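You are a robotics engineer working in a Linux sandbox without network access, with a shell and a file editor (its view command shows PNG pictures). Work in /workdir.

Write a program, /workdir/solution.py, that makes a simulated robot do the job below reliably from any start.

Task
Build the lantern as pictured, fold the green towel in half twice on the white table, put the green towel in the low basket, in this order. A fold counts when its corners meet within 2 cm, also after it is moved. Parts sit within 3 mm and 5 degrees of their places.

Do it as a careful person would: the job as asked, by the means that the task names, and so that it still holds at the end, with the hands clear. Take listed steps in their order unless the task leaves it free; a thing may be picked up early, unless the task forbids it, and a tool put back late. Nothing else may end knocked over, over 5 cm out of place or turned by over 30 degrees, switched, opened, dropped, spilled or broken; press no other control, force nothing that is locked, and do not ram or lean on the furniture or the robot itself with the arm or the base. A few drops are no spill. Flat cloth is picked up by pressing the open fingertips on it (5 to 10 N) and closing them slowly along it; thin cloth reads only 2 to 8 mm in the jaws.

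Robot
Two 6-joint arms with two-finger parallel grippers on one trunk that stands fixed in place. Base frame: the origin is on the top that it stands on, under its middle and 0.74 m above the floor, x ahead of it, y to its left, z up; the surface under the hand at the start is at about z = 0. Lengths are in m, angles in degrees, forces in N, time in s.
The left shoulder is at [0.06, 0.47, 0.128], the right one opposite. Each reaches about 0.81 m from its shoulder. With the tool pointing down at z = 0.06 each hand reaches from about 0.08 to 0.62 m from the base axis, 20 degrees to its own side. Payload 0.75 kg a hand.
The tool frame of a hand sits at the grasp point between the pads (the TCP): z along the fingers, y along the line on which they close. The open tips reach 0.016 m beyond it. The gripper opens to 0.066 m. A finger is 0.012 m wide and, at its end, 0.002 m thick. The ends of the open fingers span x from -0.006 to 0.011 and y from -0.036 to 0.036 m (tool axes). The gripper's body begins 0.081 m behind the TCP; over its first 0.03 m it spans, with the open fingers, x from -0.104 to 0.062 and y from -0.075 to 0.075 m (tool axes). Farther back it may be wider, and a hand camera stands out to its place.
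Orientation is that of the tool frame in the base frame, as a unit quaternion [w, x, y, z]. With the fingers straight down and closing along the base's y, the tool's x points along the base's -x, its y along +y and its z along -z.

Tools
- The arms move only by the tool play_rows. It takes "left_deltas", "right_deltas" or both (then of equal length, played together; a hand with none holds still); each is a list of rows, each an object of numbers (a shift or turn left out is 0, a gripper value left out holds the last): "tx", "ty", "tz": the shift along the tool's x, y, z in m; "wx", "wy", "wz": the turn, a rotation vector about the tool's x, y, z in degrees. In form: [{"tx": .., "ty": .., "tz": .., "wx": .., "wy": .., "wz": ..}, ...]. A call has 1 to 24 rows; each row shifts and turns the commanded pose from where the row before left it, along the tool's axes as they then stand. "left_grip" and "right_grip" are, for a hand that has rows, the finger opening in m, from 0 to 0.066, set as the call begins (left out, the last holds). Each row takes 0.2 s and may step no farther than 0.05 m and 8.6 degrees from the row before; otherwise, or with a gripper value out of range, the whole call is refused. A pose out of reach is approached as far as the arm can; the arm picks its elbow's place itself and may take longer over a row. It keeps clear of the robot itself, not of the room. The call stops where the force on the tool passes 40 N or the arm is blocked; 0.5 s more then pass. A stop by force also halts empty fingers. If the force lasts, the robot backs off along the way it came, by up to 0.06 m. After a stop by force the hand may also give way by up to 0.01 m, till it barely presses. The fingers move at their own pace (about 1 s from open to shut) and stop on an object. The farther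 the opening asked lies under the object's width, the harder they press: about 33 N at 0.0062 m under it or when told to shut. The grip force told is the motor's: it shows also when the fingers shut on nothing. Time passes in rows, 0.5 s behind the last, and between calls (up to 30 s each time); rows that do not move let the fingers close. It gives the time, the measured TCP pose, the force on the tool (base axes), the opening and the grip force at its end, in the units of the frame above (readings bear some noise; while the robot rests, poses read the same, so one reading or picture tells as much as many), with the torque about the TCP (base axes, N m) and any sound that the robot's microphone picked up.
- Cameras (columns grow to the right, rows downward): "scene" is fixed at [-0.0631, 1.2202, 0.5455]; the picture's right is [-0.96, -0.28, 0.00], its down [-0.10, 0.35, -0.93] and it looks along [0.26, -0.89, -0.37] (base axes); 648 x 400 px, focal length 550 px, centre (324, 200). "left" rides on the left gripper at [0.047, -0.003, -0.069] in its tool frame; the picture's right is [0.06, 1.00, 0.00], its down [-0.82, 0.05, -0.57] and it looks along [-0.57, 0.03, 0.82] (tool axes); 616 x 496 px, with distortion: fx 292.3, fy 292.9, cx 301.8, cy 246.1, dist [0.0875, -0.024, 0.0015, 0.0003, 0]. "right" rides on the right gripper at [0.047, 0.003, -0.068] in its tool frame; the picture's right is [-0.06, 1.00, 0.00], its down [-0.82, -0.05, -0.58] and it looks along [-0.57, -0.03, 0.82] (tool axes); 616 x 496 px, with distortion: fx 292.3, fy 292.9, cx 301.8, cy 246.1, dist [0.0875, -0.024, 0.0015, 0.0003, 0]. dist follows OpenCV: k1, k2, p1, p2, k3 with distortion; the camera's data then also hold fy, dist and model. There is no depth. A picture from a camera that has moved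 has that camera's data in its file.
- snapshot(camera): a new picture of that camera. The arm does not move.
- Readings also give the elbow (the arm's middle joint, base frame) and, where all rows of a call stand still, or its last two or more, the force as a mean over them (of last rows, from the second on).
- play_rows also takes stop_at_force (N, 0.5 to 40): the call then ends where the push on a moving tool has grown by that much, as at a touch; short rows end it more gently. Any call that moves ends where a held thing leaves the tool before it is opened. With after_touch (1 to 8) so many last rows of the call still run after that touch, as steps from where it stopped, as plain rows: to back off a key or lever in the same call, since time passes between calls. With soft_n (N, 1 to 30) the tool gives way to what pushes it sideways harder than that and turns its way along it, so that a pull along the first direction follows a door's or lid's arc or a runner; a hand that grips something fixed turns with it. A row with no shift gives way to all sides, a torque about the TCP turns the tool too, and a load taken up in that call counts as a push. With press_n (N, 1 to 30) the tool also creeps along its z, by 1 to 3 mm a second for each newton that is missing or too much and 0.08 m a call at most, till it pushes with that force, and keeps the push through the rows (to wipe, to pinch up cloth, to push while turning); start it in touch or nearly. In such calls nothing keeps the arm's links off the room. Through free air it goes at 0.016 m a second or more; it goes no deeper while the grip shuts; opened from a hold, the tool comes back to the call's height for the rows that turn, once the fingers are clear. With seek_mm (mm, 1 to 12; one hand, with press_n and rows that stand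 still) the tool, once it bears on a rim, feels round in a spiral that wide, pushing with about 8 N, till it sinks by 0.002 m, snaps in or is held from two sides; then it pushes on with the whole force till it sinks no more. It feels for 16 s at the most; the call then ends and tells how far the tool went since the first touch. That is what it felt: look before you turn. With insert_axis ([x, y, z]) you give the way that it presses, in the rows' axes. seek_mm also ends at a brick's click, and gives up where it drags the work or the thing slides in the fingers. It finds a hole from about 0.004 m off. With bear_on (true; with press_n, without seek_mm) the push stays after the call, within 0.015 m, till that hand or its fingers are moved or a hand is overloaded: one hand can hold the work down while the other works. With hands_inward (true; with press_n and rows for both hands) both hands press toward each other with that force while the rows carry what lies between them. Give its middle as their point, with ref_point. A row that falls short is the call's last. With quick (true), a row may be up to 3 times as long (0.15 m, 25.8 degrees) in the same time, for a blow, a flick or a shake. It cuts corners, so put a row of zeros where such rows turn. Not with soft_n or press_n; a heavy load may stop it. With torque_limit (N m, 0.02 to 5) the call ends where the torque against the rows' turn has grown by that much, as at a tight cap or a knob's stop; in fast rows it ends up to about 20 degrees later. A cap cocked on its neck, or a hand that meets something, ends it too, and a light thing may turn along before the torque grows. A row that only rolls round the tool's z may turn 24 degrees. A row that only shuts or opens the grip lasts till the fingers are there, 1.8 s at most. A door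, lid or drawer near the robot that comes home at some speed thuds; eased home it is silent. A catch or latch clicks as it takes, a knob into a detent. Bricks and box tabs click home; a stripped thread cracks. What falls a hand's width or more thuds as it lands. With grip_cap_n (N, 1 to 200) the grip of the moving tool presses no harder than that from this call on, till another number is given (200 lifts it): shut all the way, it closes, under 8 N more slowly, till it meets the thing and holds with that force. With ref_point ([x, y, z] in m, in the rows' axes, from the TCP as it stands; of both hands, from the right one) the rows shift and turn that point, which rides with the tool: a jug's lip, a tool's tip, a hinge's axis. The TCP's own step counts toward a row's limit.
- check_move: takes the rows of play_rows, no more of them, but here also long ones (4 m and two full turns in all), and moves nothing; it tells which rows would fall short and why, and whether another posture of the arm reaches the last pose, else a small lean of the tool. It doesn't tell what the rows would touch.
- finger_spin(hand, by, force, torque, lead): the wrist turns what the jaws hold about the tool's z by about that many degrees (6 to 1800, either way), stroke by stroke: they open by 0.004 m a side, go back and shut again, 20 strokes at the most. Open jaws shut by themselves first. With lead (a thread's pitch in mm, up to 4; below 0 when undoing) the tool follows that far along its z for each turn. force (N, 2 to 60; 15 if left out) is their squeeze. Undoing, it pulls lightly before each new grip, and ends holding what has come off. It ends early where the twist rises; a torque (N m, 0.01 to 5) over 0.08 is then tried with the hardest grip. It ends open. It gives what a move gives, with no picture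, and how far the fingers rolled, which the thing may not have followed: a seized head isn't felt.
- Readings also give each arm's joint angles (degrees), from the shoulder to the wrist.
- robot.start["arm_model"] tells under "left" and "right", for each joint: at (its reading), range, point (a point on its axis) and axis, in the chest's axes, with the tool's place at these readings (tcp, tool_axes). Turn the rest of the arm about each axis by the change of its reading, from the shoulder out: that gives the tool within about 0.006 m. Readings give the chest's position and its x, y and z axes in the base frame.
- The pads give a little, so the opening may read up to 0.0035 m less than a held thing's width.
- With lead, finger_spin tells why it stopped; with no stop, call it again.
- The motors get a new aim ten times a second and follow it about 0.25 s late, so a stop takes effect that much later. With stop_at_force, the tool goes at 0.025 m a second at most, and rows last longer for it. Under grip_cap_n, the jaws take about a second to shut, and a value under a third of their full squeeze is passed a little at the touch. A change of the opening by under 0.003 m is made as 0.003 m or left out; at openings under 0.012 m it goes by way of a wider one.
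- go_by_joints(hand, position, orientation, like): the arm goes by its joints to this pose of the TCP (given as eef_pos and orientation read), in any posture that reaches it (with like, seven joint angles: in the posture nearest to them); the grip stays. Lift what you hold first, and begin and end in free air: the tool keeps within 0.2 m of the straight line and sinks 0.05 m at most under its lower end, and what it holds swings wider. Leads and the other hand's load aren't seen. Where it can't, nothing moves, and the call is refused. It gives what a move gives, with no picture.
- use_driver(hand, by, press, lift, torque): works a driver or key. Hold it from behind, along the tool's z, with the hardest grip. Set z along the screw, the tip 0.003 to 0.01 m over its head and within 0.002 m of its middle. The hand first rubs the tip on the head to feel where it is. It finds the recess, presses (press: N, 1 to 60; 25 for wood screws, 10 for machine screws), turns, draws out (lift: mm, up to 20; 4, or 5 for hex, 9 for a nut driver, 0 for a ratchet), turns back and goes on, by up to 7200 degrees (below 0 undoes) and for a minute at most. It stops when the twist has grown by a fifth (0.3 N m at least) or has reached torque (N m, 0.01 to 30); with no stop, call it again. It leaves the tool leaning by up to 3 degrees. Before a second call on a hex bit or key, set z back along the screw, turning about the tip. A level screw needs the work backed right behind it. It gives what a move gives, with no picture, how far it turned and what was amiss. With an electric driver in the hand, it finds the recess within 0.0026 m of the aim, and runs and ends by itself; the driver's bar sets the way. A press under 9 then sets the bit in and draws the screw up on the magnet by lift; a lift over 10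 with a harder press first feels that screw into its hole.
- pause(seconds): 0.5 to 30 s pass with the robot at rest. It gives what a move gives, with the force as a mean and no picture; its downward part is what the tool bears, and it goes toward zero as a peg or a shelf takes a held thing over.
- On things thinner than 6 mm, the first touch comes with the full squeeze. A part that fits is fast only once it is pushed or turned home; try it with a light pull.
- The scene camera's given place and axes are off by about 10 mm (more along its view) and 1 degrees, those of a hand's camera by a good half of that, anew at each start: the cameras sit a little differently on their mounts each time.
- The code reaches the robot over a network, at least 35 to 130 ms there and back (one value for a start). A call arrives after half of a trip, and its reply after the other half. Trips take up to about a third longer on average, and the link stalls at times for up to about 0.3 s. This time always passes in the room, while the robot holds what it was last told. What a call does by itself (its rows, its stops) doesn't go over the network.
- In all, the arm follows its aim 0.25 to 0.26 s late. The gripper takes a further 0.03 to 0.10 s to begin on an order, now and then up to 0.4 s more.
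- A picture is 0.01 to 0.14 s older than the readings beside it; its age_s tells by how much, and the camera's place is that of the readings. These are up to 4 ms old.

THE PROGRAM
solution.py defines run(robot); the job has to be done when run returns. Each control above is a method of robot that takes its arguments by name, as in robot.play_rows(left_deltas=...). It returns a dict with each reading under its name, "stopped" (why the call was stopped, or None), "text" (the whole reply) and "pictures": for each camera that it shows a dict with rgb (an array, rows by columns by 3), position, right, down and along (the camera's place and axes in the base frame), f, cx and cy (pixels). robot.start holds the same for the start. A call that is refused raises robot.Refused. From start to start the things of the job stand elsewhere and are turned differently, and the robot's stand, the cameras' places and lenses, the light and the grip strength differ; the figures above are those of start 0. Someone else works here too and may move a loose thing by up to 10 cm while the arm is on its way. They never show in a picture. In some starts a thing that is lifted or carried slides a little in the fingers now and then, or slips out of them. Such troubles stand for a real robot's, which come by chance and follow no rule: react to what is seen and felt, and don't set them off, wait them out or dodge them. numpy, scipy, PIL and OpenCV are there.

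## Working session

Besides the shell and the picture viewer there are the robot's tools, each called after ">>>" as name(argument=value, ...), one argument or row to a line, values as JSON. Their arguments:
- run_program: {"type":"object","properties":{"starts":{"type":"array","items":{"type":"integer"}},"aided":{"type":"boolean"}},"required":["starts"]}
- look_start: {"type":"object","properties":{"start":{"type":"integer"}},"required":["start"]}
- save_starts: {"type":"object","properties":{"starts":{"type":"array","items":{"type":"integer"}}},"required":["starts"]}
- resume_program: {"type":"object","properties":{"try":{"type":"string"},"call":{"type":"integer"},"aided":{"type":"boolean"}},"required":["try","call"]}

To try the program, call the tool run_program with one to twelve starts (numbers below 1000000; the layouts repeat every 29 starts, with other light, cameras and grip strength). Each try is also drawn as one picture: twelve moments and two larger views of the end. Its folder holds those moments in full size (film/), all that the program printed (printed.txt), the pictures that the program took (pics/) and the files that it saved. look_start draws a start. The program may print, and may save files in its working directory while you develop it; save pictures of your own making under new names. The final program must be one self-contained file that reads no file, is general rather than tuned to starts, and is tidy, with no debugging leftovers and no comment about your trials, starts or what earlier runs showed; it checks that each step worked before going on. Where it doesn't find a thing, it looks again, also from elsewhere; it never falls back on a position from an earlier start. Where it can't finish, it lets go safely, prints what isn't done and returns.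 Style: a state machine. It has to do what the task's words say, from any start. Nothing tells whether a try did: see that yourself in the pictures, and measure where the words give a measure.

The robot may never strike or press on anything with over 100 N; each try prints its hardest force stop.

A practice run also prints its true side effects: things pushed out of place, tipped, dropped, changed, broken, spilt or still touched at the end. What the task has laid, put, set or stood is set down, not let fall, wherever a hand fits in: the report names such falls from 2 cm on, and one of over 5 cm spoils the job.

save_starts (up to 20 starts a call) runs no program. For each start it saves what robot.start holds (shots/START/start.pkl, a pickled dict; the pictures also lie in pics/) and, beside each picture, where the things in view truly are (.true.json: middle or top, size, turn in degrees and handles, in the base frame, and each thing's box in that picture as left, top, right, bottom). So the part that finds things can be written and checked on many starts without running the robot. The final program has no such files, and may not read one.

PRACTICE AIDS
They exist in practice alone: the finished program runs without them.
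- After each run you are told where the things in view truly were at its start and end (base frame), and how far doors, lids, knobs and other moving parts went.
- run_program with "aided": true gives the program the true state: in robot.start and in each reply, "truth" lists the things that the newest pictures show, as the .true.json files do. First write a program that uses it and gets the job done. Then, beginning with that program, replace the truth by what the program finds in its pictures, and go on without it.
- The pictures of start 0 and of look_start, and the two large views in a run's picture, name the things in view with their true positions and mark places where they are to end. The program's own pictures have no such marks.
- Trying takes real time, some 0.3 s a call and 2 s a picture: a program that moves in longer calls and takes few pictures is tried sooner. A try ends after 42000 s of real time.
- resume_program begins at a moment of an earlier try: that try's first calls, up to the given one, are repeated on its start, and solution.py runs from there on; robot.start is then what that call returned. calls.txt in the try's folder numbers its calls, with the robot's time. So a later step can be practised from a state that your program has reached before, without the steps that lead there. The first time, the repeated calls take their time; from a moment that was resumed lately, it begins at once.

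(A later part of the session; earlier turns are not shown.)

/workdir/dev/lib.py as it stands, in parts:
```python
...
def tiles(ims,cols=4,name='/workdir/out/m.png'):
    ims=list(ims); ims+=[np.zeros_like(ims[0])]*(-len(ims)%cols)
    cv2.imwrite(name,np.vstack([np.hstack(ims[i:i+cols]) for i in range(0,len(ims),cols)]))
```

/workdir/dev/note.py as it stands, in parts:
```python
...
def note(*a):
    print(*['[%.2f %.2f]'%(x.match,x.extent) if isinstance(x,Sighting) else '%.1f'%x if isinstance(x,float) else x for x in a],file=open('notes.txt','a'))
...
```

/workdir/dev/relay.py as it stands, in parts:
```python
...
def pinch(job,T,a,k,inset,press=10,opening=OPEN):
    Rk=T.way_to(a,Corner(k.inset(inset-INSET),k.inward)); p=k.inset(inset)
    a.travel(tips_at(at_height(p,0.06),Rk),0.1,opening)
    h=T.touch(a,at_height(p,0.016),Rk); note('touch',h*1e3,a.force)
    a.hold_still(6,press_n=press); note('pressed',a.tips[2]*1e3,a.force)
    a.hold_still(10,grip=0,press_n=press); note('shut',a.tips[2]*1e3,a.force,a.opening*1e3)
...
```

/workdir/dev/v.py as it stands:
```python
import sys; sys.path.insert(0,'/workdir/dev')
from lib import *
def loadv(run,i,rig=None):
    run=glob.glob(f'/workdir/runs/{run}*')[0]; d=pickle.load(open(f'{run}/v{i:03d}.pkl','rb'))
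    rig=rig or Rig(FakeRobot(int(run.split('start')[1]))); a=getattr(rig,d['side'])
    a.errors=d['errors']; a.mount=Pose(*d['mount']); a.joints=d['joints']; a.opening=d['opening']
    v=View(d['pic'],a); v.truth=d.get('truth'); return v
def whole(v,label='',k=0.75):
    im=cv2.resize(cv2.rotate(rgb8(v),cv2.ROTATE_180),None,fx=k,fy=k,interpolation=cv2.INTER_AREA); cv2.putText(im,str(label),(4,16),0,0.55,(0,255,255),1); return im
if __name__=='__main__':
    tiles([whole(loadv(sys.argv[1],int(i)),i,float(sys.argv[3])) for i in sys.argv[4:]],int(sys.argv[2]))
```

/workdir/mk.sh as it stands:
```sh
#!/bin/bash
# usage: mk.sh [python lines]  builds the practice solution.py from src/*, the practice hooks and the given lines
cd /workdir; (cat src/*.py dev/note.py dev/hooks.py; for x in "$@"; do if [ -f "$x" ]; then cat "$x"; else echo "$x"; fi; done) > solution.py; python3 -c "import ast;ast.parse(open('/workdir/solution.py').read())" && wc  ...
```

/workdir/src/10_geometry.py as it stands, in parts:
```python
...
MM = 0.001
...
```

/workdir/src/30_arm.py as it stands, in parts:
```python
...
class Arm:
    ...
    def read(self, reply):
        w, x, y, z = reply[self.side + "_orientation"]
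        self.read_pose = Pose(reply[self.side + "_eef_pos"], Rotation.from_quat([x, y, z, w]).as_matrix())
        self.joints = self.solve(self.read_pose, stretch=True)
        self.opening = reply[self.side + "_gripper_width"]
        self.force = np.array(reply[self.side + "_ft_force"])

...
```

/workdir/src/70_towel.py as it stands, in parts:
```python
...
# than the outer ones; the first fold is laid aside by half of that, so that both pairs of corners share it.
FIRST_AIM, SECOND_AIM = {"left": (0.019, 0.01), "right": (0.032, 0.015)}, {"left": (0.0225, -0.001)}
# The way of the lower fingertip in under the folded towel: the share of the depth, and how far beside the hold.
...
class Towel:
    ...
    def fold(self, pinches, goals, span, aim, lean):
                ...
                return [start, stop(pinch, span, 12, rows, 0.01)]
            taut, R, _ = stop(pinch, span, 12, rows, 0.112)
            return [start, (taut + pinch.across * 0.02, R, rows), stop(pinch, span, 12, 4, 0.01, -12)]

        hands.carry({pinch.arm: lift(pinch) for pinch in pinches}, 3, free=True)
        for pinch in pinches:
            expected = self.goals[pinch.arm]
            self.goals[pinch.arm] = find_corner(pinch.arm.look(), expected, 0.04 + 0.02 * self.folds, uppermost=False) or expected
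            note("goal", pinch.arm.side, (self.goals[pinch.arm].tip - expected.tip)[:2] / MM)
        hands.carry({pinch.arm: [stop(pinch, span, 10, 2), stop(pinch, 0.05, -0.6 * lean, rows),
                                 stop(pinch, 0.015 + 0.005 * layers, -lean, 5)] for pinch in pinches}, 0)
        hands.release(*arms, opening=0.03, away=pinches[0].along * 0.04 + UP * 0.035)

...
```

>>> resume_program(
  try="176_start343",
  call=322,
  aided=true,
)

```text
start 343: the program ran to its end; ended at 562 s after 19 calls; force stops 0; side effects: none; picture: runs/204_start343/film.png
truly, at the start (base frame, m): lantern foot middle [0.192, 0.168, 0.015], turned -65.0 degrees; lantern cup middle [0.369, 0.345, 0.007], turned 60.0 degrees; lantern tealight middle [0.128, 0.282, 0.009], turned -21.0 degrees; lantern glass middle [0.461, 0.279, 0.035], turned 0.0 degrees; lantern band middle [0.237, 0.439, 0.008], turned 59.0 degrees; lantern crown middle [0.489, 0.186, 0.013], turned -71.0 degrees; green towel middle [0.331, -0.11, 0.004], its own corners [[0.196, -0.343, 0.003], [0.338, -0.219, 0.008], [0.451, 0.131, 0.003], [0.363, -0.051, 0.008]], 81% lying open; white table top [0.35, -0.1, 0.0], turned -90.0 degrees; low basket top [0.384, -0.467, 0.004], turned -91.0 degrees; leaflet middle [0.655, -0.106, 0.133], turned -93.0 degrees; laundry powder box middle [0.7, 0.25, 0.118], turned -90.0 degrees; low basket middle [0.384, -0.467, 0.034], turned -91.0 degrees; parts bin middle [0.65, 0.46, 0.063], turned -90.0 degrees
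truly, at the end (base frame, m): lantern foot middle [0.422, 0.443, 0.015], turned -15.0 degrees; lantern glass middle [0.423, 0.445, 0.059], turned 9.0 degrees; lantern band middle [0.423, 0.445, 0.032], turned 60.0 degrees; lantern crown middle [0.422, 0.445, 0.1], turned -43.0 degrees; green towel middle [0.256, 0.065, 0.006], its own corners [[0.183, -0.159, 0.003], [0.186, -0.172, 0.005], [0.186, 0.282, 0.011], [0.194, 0.296, 0.003]], 53% lying open; white table top [0.35, -0.1, 0.0], turned -90.0 degrees; low basket top [0.384, -0.467, 0.004], turned -91.0 degrees; low basket middle [0.384, -0.467, 0.034], turned -91.0 degrees; parts bin middle [0.395, -0.66, 0.063], turned -90.0 degrees
fold_twice: the fingers have missed the towel
```

```bash
cd /workdir && cat > dev/nn.sh <<'E'
for r in "$@"; do grep -v "^#\|^corner\|^room\|^==" runs/$r*/notes.txt | sed -e 's/| out.*//' -e 's/  */ /g' | cut -c1-150; echo; done
E
chmod +x dev/nn.sh; dev/nn.sh 203 204; cat > dev/vm.py <<'E'
import sys; sys.path.insert(0,'/workdir/dev')
from v import *
ims=[]
for a in sys.argv[3:]:
    r,ns=a.split(':'); ims+=[whole(loadv(r,int(n)),r+':'+n,float(sys.argv[2])) for n in ns.split(',')]
tiles(ims,int(sys.argv[1]))
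E
python3 dev/vm.py 4 0.6 203:0,1,2,3,4 204:0,1,2
```

```text
TRUTH 183,-165,3 180,-175,7 177,279,12 185,290,3 | rel 6,-444 3,-454 8,11 
variant far
slice room 48.6 nod 0
pinch left edge [-4.7 -4.6 -1.3 -1.3 -1.5] touch 0.7 [-1.1 3.5 11.4]
sliced [-3.3 2.7 0.5] [-9.2 7.8 8.8] [-30.3 -4.7 150.6 -70.2 35.9 29.3]
TRUTH 183,-165,3 180,-175,7 156,259,11 162,268,4 | rel 27,-424 24,-434 6,9 
closed [-0.6 -2.4 12.2] [-26.5 -1.9 151.9 -74.7 37.3 39.5]
shut 4.9
TRUTH 183,-165,3 180,-175,7 160,265,17 166,271,11 | rel 23,-430 20,-440 6,6 
carried [-0.6 1.1 -2.3] 4.8
goal left [ 2. -5.]
carried [ 1.5 -0.4 0.5] 4.8
TRUTH 181,-10,3 178,-20,8 163,-18,8 158,-6,15 | rel 18,8 15,-2 -5,12 

TRUTH 183,-159,3 186,-172,5 186,282,11 194,296,3 | rel -3,-441 0,-454 8,14 
variant near
slice room 113.9 nod 0
pinch left edge [0. 0.2 2.6 2.3 2.9] touch 28.2 [-0.9 -0.6 2.3]
sliced [-68.6 51.6 0.9] [1.2 0.3 1.4] [-24.9 -28.9 161.7 -52.7 41.7 11.5]
TRUTH 183,-159,3 186,-172,5 186,282,11 194,296,3 | rel -3,-441 0,-454 8,14 
closed [ 0.3 -0.8 2.3] [-23.5 -7.9 151.4 -66.3 38.2 28.1]
shut 0.0
TRUTH 183,-159,3 186,-172,5 186,282,11 194,296,3 | rel -3,-441 0,-454 8,14 
TROUBLE the fingers have missed the towel
```

View /workdir/out/m.png

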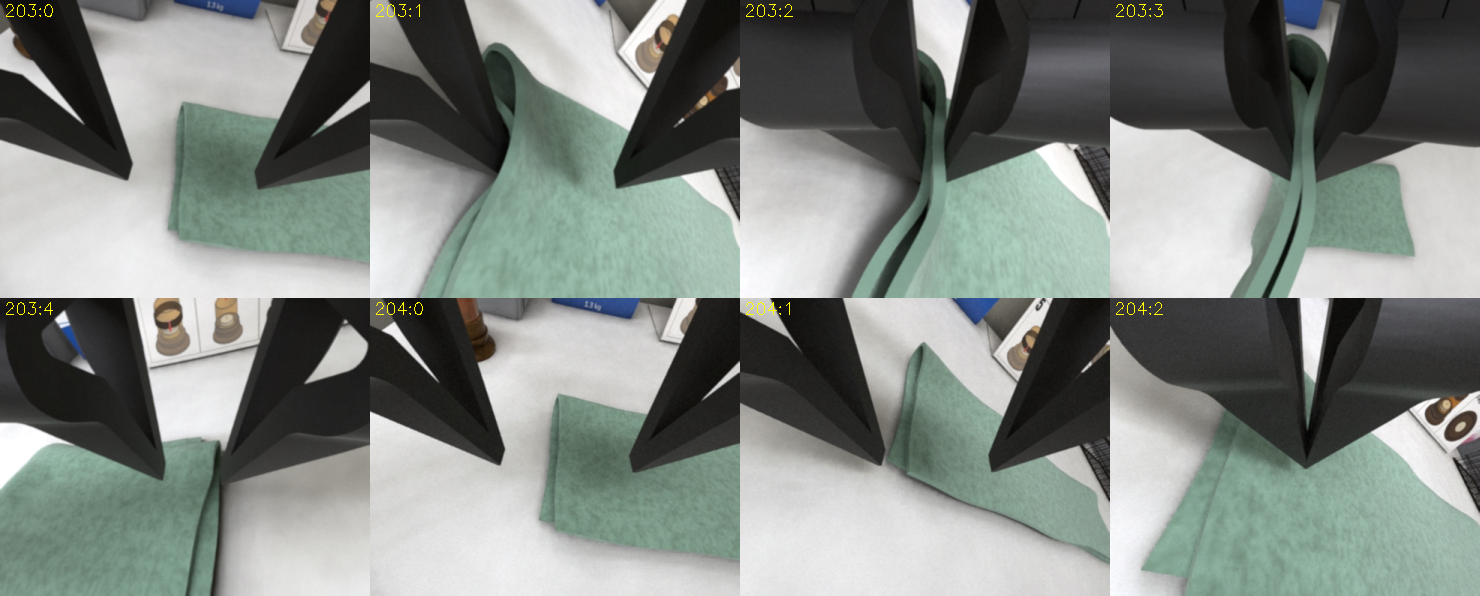

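```bash
cd /workdir && cat > dev/t_w.py <<'E'
import sys,glob,re,numpy as np
rows=[]
for d in sorted(sum([glob.glob('/workdir/runs/%s*'%a) for a in sys.argv[1:]],[])):
    L=[re.sub(' +',' ',l).replace('[ ','[').replace(' ]',']').strip() for l in open(d+'/notes.txt')]
    ii=[k for k,l in enumerate(L) if l.startswith('== fold_twice')]
    if not ii: continue
    i=ii[0]; j=[k for k,l in enumerate(L) if k>i and l.startswith('==')][0]; S=L[i:j]
    T=lambda S:[np.array([list(map(int,p.split(','))) for p in l.split()[1:5]]) for l in S if l.startswith('TRUTH')]
    if not any(l.startswith('goal') for l in S): continue
    a=T(L[:j])[-3]; h,c=T(S)[-2],T(S)[-1]; e=c-c[0]
    k=[k for k,l in enumerate(S) if l.startswith('goal')][0]; g=np.array(list(map(float,re.findall(r'\[(.*?)\]',S[k-1])[0].split())))
    w=[float(l.split()[-1]) for l in S if l.startswith(('shut','carried'))]; P=[l for l in S if l.startswith('pinch')][0].split()
    rows.append((w[1],'%s w %4.1f %4.1f %4.1f  pre L2-L3 %3d,%3d  moved L2 %3d,%3d,%3d L3 %3d,%3d,%3d goalerr %2d,%3d  p%3d,%3d,%3d l%3d,%3d,%3d  a %s side %s F %s y %d'%(d[-12:-9]+d[-4:],*w[:3],*(a[2]-a[3])[:2],*(h[2]-a[2]),*(h[3]-a[3]),-(g-c[0,:2])[1],(g-c[0,:2])[0],*-e[1:,1],*e[1:,0],P[9],P[11],P[-1][:-1],a[3,1])))
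for r in sorted(rows): print(r[1])
E
python3 dev/t_w.py 175 176 197 201
```

```text
176t343 w  6.3  4.4  4.4  pre L2-L3  -8,-14  moved L2  20, -3,  6 L3  16,-27,  0 goalerr 18,  1  p 13, 15, -2 l  5, 13, 25  a 43.7 side 50.8 F 1. y 296
176t339 w  4.8  4.6  4.6  pre L2-L3  -9,-12  moved L2  16,-23, 19 L3  16,-24,  7 goalerr 20, 13  p 14, 15,  7 l  7, 13, 21  a 43.6 side 50.8 F 6.5 y 288
176t345 w  6.4  4.8  4.6  pre L2-L3  -7,-16  moved L2  14, -8,  8 L3  18,-18,  6 goalerr 14, 15  p 16,  4, -1 l  8, 10, 20  a 42.8 side 51.4 F 8.5 y 458
175t352 w  5.3  4.9  4.6  pre L2-L3  -3,-13  moved L2  17,-28, 21 L3  19,-22,  0 goalerr 15,  1  p 11,  7,-17 l -1, 17, 11  a 44.0 side 51.0 F 1.3 y 291
175t327 w  5.8  5.4  4.5  pre L2-L3  -6,-14  moved L2   9,-25, 28 L3   9,-19, 17 goalerr 16,  2  p 14,  4, -1 l  5,  2,  2  a 43.7 side 50.3 F 0.9 y 288
175t331 w  6.6  5.8  5.5  pre L2-L3  -9,-12  moved L2  19,-24, 25 L3  18,-25,  8 goalerr 18, 14  p 13, 10,  1 l -2,  0,  6  a 43.8 side 51.2 F 1.1 y 294
176t346 w  6.6  5.9  5.3  pre L2-L3  -6,-11  moved L2   7,  1, 11 L3  28, -5,  0 goalerr 13,  1  p 11, 11,  8 l  3,  2,  6  a 44.8 side 51.2 F 0.9 y 291
197t362 w  6.5  6.1  6.1  pre L2-L3  -4,-11  moved L2  13,-18, 32 L3  14,-19, 18 goalerr 17, -3  p 11,  5, -1 l  1,  1, -1  a 43.6 side 51.3 F -0.2 y 288
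197t366 w  6.6  6.3  5.9  pre L2-L3   1,-12  moved L2   1, -2,  7 L3  26, -8, -1 goalerr 15,  1  p 11,  7,  5 l  4,  3,  3  a 44.8 side 51.7 F 1.2 y 340
197t371 w  7.6  6.3  5.0  pre L2-L3  -4,-13  moved L2   2,-14, 15 L3  10,-17, 16 goalerr 15,  1  p 11,  2, -7 l  3, -6,-10  a 42.6 side 50.2 F 2.7 y 291
175t299 w  6.9  6.4  4.8  pre L2-L3  -4,-13  moved L2   5,-18, 26 L3  11,-20, 18 goalerr 14, 13  p 11, -2,-17 l  1,  3, -3  a 43.9 side 51.2 F -0.9 y 295
176t342 w  7.0  6.4  6.1  pre L2-L3  -3,-14  moved L2   7,-14, 25 L3  10,-16, 16 goalerr 16,  0  p 11,  8,  3 l  0, -1, -2  a 43.6 side 51.0 F -1.3 y 298
175t326 w  7.2  6.5  6.0  pre L2-L3 -13,-16  moved L2  13, -6, 10 L3  17,-25, 10 goalerr 17,  1  p 12,  7,  1 l -2, -3,  7  a 43.4 side 50.8 F -1.1 y 289
175t332 w  6.8  6.5  5.3  pre L2-L3  -9,-12  moved L2   8,-15, 22 L3  14,-22,  5 goalerr 21,  0  p 13, 11,  6 l -2, -1,  2  a 44.1 side 50.7 F 1.8 y 290
176t335 w  7.0  6.7  6.5  pre L2-L3  -8,-12  moved L2   7,-25, 31 L3   7,-25, 18 goalerr 17,  4  p 12,  7, -7 l  1, -1, -5  a 44.3 side 50.9 F -2.5 y 290
175t323 w  6.9  6.8  6.9  pre L2-L3  -9, -8  moved L2  10, -7,  0 L3  14,-21,  0 goalerr 10, -4  p  7, 10, -4 l -6, -2,  3  a 44.2 side 51.2 F 0.2 y 285
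175t295 w  7.1  6.9  6.4  pre L2-L3  -4,-13  moved L2   3,-21, 24 L3  11,-18, 14 goalerr 14,  0  p 12, -1, -5 l  2, -2, -3  a 43.6 side 50.8 F -0.6 y 346
175t290 w  7.5  7.0  6.7  pre L2-L3  -3,-11  moved L2   1,-13, 22 L3  10,-17, 16 goalerr 16, -1  p 11, 11, -2 l  1,  2, -2  a 43.0 side 50.6 F 1.9 y 289
176t341 w  7.3  7.0  6.6  pre L2-L3  -7,-13  moved L2   8,-15, 26 L3  15,-20, 11 goalerr 17,  5  p 11, -2, -4 l  1,  1,  2  a 43.9 side 51.4 F 0.1 y 290
176t344 w  7.4  7.0  6.6  pre L2-L3  -5,-12  moved L2  19,-27, 35 L3  11,-17, 15 goalerr 15,  2  p 11, 11, -1 l  0,  3, -1  a 43.5 side 50.7 F 14.9 y 291
176t337 w  7.4  7.1  6.5  pre L2-L3  -3,-12  moved L2  18,-16, 30 L3  14,-15, 15 goalerr 16,  0  p 10,  9, -2 l -2, -2, -7  a 43.6 side 50.4 F 0.1 y 340
175t311 w  7.8  7.4  7.0  pre L2-L3 -11,-15  moved L2   1,-25, 24 L3  10,-23,  9 goalerr 19,  3  p 14,  1, -8 l -2, -5, -4  a 44.7 side 51.7 F -0.5 y 281
175t340 w  8.0  7.8  7.8  pre L2-L3  -5,-11  moved L2   9, -2, -2 L3  23,-17,  0 goalerr 16,  3  p 10, 14,  2 l -2, -1,  0  a 43.5 side 50.4 F 2.7 y 286
176t338 w  9.4  9.0  8.6  pre L2-L3   4, -8  moved L2   9,-12,  3 L3  26,-11, -2 goalerr 13,  6  p  9, 18,  5 l  3,  9,  4  a 42.0 side 50.5 F -0.7 y 451
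176t334 w 11.6 11.4 11.1  pre L2-L3  -8,-11  moved L2  10, -6, -1 L3  15,-24,  0 goalerr 16,  1  p 10, 16,  0 l -3, -3,  3  a 43.9 side 50.9 F -1.8 y 290
175t329 w 12.6 12.2 11.5  pre L2-L3  -4, -9  moved L2  11, -3, 15 L3  24, -6,  0 goalerr 10,  1  p 10,  6, -1 l -2,  3,  3  a 43.9 side 51.4 F 1.4 y 454
```

```bash
cd /workdir && cp -r src bak_src_23 && python3 - <<'E'
s=open('src/70_towel.py').read()
s=s.replace("""            note("goal", pinch.arm.side, (self.goals[pinch.arm].tip - expected.tip)[:2] / MM)
""","""            note("goal", pinch.arm.side, (self.goals[pinch.arm].tip - expected.tip)[:2] / MM)
            if self.folds:                 # with no pleat in the jaws, the corners come down nearer to the fingers
                pinch.aside -= np.interp(pinch.arm.opening, (0.005, 0.0058), (0.013, 0.0))
""")
open('src/70_towel.py','w').write(s)
E
head -4 dev/p_sl3.py > dev/p_f2.py; ./mk.sh dev/p_f2.py "UNTIL='look_at_towel'"
```

```text
2373 solution.py
```

>>> resume_program(
  try="176_start343",
  call=322,
  aided=true,
)

```text
start 343: the program ran to its end; ended at 573 s after 21 calls; force stops 0; side effects: none; picture: runs/205_start343/film.png
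truly, at the start (base frame, m): lantern foot middle [0.192, 0.168, 0.015], turned -65.0 degrees; lantern cup middle [0.369, 0.345, 0.007], turned 60.0 degrees; lantern tealight middle [0.128, 0.282, 0.009], turned -21.0 degrees; lantern glass middle [0.461, 0.279, 0.035], turned 0.0 degrees; lantern band middle [0.237, 0.439, 0.008], turned 59.0 degrees; lantern crown middle [0.489, 0.186, 0.013], turned -71.0 degrees; green towel middle [0.331, -0.11, 0.004], its own corners [[0.196, -0.343, 0.003], [0.338, -0.219, 0.008], [0.451, 0.131, 0.003], [0.363, -0.051, 0.008]], 81% lying open; white table top [0.35, -0.1, 0.0], turned -90.0 degrees; low basket top [0.384, -0.467, 0.004], turned -91.0 degrees; leaflet middle [0.655, -0.106, 0.133], turned -93.0 degrees; laundry powder box middle [0.7, 0.25, 0.118], turned -90.0 degrees; low basket middle [0.384, -0.467, 0.034], turned -91.0 degrees; parts bin middle [0.65, 0.46, 0.063], turned -90.0 degrees
truly, at the end (base frame, m): lantern foot middle [0.422, 0.443, 0.015], turned -15.0 degrees; lantern glass middle [0.423, 0.445, 0.059], turned 9.0 degrees; lantern band middle [0.423, 0.445, 0.032], turned 60.0 degrees; lantern crown middle [0.422, 0.445, 0.1], turned -43.0 degrees; green towel middle [0.254, 0.112, 0.012], its own corners [[0.186, 0.008, 0.003], [0.19, -0.005, 0.005], [0.193, -0.005, 0.016], [0.186, 0.011, 0.02]], 27% lying open; white table top [0.35, -0.1, 0.0], turned -90.0 degrees; low basket top [0.384, -0.467, 0.004], turned -91.0 degrees; low basket middle [0.384, -0.467, 0.034], turned -91.0 degrees; parts bin middle [0.395, -0.66, 0.063], turned -90.0 degrees; leaflet middle [0.655, -0.106, 0.133], turned -93.0 degrees
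```

>>> resume_program(
  try="176_start339",
  call=394,
  aided=true,
)

```text
start 339: the program ran to its end; ended at 735 s after 24 calls; force stops 0; side effects: none; picture: runs/206_start339/film.png
truly, at the start (base frame, m): lantern foot middle [0.299, 0.405, 0.015], turned 133.0 degrees; lantern cup middle [0.338, 0.16, 0.007], turned 165.0 degrees; lantern tealight middle [0.367, 0.3, 0.009], turned 78.0 degrees; lantern glass middle [0.567, 0.192, 0.035], turned 173.0 degrees; lantern band middle [0.456, 0.354, 0.008], turned 94.0 degrees; lantern crown middle [0.441, 0.171, 0.013], turned -93.0 degrees; green towel middle [0.384, -0.1, 0.004], its own corners [[0.233, -0.323, 0.003], [0.384, -0.21, 0.008], [0.521, 0.131, 0.003], [0.42, -0.044, 0.008]], 82% lying open; white table top [0.35, -0.1, 0.0], turned -90.0 degrees; leaflet middle [0.645, -0.099, 0.133], turned -88.0 degrees; laundry powder box middle [0.7, 0.25, 0.118], turned -90.0 degrees; parts bin middle [0.65, 0.46, 0.063], turned -90.0 degrees
truly, at the end (base frame, m): lantern foot middle [0.297, 0.405, 0.015], turned 133.0 degrees; lantern glass middle [0.297, 0.405, 0.059], turned 171.0 degrees; lantern band middle [0.297, 0.405, 0.032], turned -175.0 degrees; lantern crown middle [0.297, 0.406, 0.1], turned -79.0 degrees; green towel middle [0.247, 0.119, 0.013], its own corners [[0.172, 0.018, 0.003], [0.179, 0.004, 0.003], [0.178, 0.012, 0.016], [0.178, 0.02, 0.021]], 27% lying open; white table top [0.35, -0.1, 0.0], turned -90.0 degrees; low basket top [0.397, -0.458, 0.004], turned -91.0 degrees; low basket middle [0.397, -0.458, 0.034], turned -91.0 degrees; parts bin middle [0.395, -0.66, 0.063], turned -90.0 degrees; leaflet middle [0.645, -0.099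, 0.133], turned -88.0 degrees
truly, parts that move: washing machine start button slides from 0 (shut) to 2 (open) mm: -0 at the start, -0 to -0 on the way, -0 at the end; washing machine power button slides from 0 (shut) to 2 (open) mm: -0 at the start, -0 to -0 on the way, -0 at the end
```

>>> resume_program(
  try="176_start345",
  call=384,
  aided=true,
)

```text
start 345: the program ran to its end; ended at 671 s after 23 calls; force stops 0; side effects: none; picture: runs/207_start345/film.png
truly, at the start (base frame, m): lantern foot middle [0.25, 0.51, 0.015], turned 92.0 degrees; lantern cup middle [0.289, 0.637, 0.007], turned 18.0 degrees; lantern tealight middle [0.455, 0.515, 0.009], turned 28.0 degrees; lantern glass middle [0.413, 0.386, 0.035], turned -54.0 degrees; lantern band middle [0.353, 0.486, 0.008], turned -2.0 degrees; lantern crown middle [0.24, 0.386, 0.013], turned 20.0 degrees; green towel middle [0.371, 0.088, 0.004], its own corners [[0.237, -0.146, 0.003], [0.378, -0.021, 0.008], [0.489, 0.33, 0.003], [0.402, 0.147, 0.008]], 81% lying open; white table top [0.35, 0.1, 0.0], turned -90.0 degrees; low basket top [0.35, -0.254, 0.004], turned -90.0 degrees; parts bin middle [0.395, -0.46, 0.063], turned -90.0 degrees; low basket middle [0.35, -0.254, 0.034], turned -90.0 degrees; parts bin middle [0.65, -0.46, 0.063], turned -90.0 degrees; lid middle [0.7, -0.25, 0.249], turned -90.0 degrees; fabric softener middle [0.7, -0.25, 0.132], turned -90.0 degrees
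truly, at the end (base frame, m): lantern foot middle [0.4, 0.619, 0.015], turned 103.0 degrees; lantern glass middle [0.4, 0.62, 0.059], turned -24.0 degrees; lantern band middle [0.401, 0.619, 0.032], turned 30.0 degrees; lantern crown middle [0.399, 0.62, 0.1], turned 69.0 degrees; green towel middle [0.252, 0.109, 0.012], its own corners [[0.184, 0.008, 0.003], [0.192, -0.009, 0.004], [0.172, 0.007, 0.014], [0.18, 0.014, 0.021]], 28% lying open; white table top [0.35, 0.1, 0.0], turned -90.0 degrees; low basket top [0.35, -0.254, 0.004], turned -90.0 degrees; low basket middle [0.35, -0.254, 0.034], turned -90.0 degrees; parts bin middle [0.395, -0.46, 0.063], turned -90.0 degrees; leaflet middle [0.662, 0.057, 0.133], turned -89.0 degrees
```

>>> resume_program(
  try="175_start352",
  call=306,
  aided=true,
)

```text
start 352: the program ran to its end; ended at 531 s after 22 calls; force stops 0; side effects: none; picture: runs/208_start352/film.png
truly, at the start (base frame, m): lantern foot middle [0.289, 0.175, 0.015], turned -179.0 degrees; lantern cup middle [0.455, 0.324, 0.007], turned 58.0 degrees; lantern tealight middle [0.44, 0.204, 0.009], turned 66.0 degrees; lantern glass middle [0.55, 0.311, 0.035], turned 105.0 degrees; lantern crown middle [0.239, 0.35, 0.013], turned -5.0 degrees; green towel middle [0.405, -0.105, 0.004], its own corners [[0.269, -0.337, 0.003], [0.411, -0.214, 0.008], [0.526, 0.136, 0.003], [0.437, -0.046, 0.008]], 81% lying open; white table top [0.35, -0.1, 0.0], turned -90.0 degrees; low basket top [0.455, -0.468, 0.004], turned -91.0 degrees; leaflet middle [0.66, -0.116, 0.133], turned -89.0 degrees; laundry powder box middle [0.7, 0.25, 0.118], turned -90.0 degrees; parts bin middle [0.65, 0.46, 0.063], turned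 -90.0 degrees; low basket middle [0.455, -0.468, 0.034], turned -91.0 degrees
truly, at the end (base frame, m): lantern foot middle [0.332, 0.429, 0.015], turned -129.0 degrees; lantern glass middle [0.332, 0.43, 0.059], turned 106.0 degrees; lantern band middle [0.333, 0.43, 0.032], turned -174.0 degrees; lantern crown middle [0.333, 0.43, 0.1], turned 43.0 degrees; green towel middle [0.252, 0.091, 0.013], its own corners [[0.181, -0.013, 0.003], [0.181, -0.024, 0.008], [0.187, -0.028, 0.021], [0.187, -0.005, 0.022]], 27% lying open; white table top [0.35, -0.1, 0.0], turned -90.0 degrees; low basket top [0.455, -0.468, 0.004], turned -91.0 degrees; low basket middle [0.455, -0.468, 0.034], turned -91.0 degrees; parts bin middle [0.395, -0.66, 0.063], turned -90.0 degrees; leaflet middle [0.666, -0.116, 0.133], turned -88.0 degrees
```

```bash
cd /workdir && sed -i 's/a=T(L\[:j\])\[-3\]/a=T(L[:j])[-3:][0]/' dev/t_w.py; python3 dev/t_w.py 205 206 207 208
```

```text
207t345 w  5.3  4.8  4.6  pre L2-L3 -11, -6  moved L2   0,  0,  0 L3   0,  0,  0 goalerr 14, 15  p 17,  1, -6 l  8,-12, -4  a 43.3 side 50.9 F 2.4 y 437
208t352 w  6.1  4.9  4.9  pre L2-L3  -5,-15  moved L2   0,  0,  0 L3   0,  0,  0 goalerr 16,  2  p 11, 15, -8 l  0,  6,  6  a 43.5 side 50.3 F 1.7 y 266
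205t343 w  6.3  6.3  6.3  pre L2-L3 -15,-16  moved L2   0,  0,  0 L3   0,  0,  0 goalerr 19,  1  p 13, 13, -3 l  4,  7,  0  a 43.5 side 50.2 F 3.7 y 274
206t339 w  7.3  6.8  6.6  pre L2-L3 -21, -4  moved L2   0,  0,  0 L3   0,  0,  0 goalerr 17, 13  p 14,  6, -2 l  7,  6,  6  a 44.1 side 51.0 F 5.7 y 268
```

```bash
cd /workdir && sed -i 's/(0.005, 0.0058), (0.013, 0.0))/(0.005, 0.0058), (0.012, 0.0))/; s/{"left": (0.0225, -0.001)}/{"left": (0.0245, -0.001)}/' src/70_towel.py && ./mk.sh BAIL=13 MEND=True; rm -rf runs/155*/v*.pkl runs/167*/pics runs/178*/pics runs/179*/v*.pkl runs/186*/v*.pkl
```

```text
2370 solution.py
```

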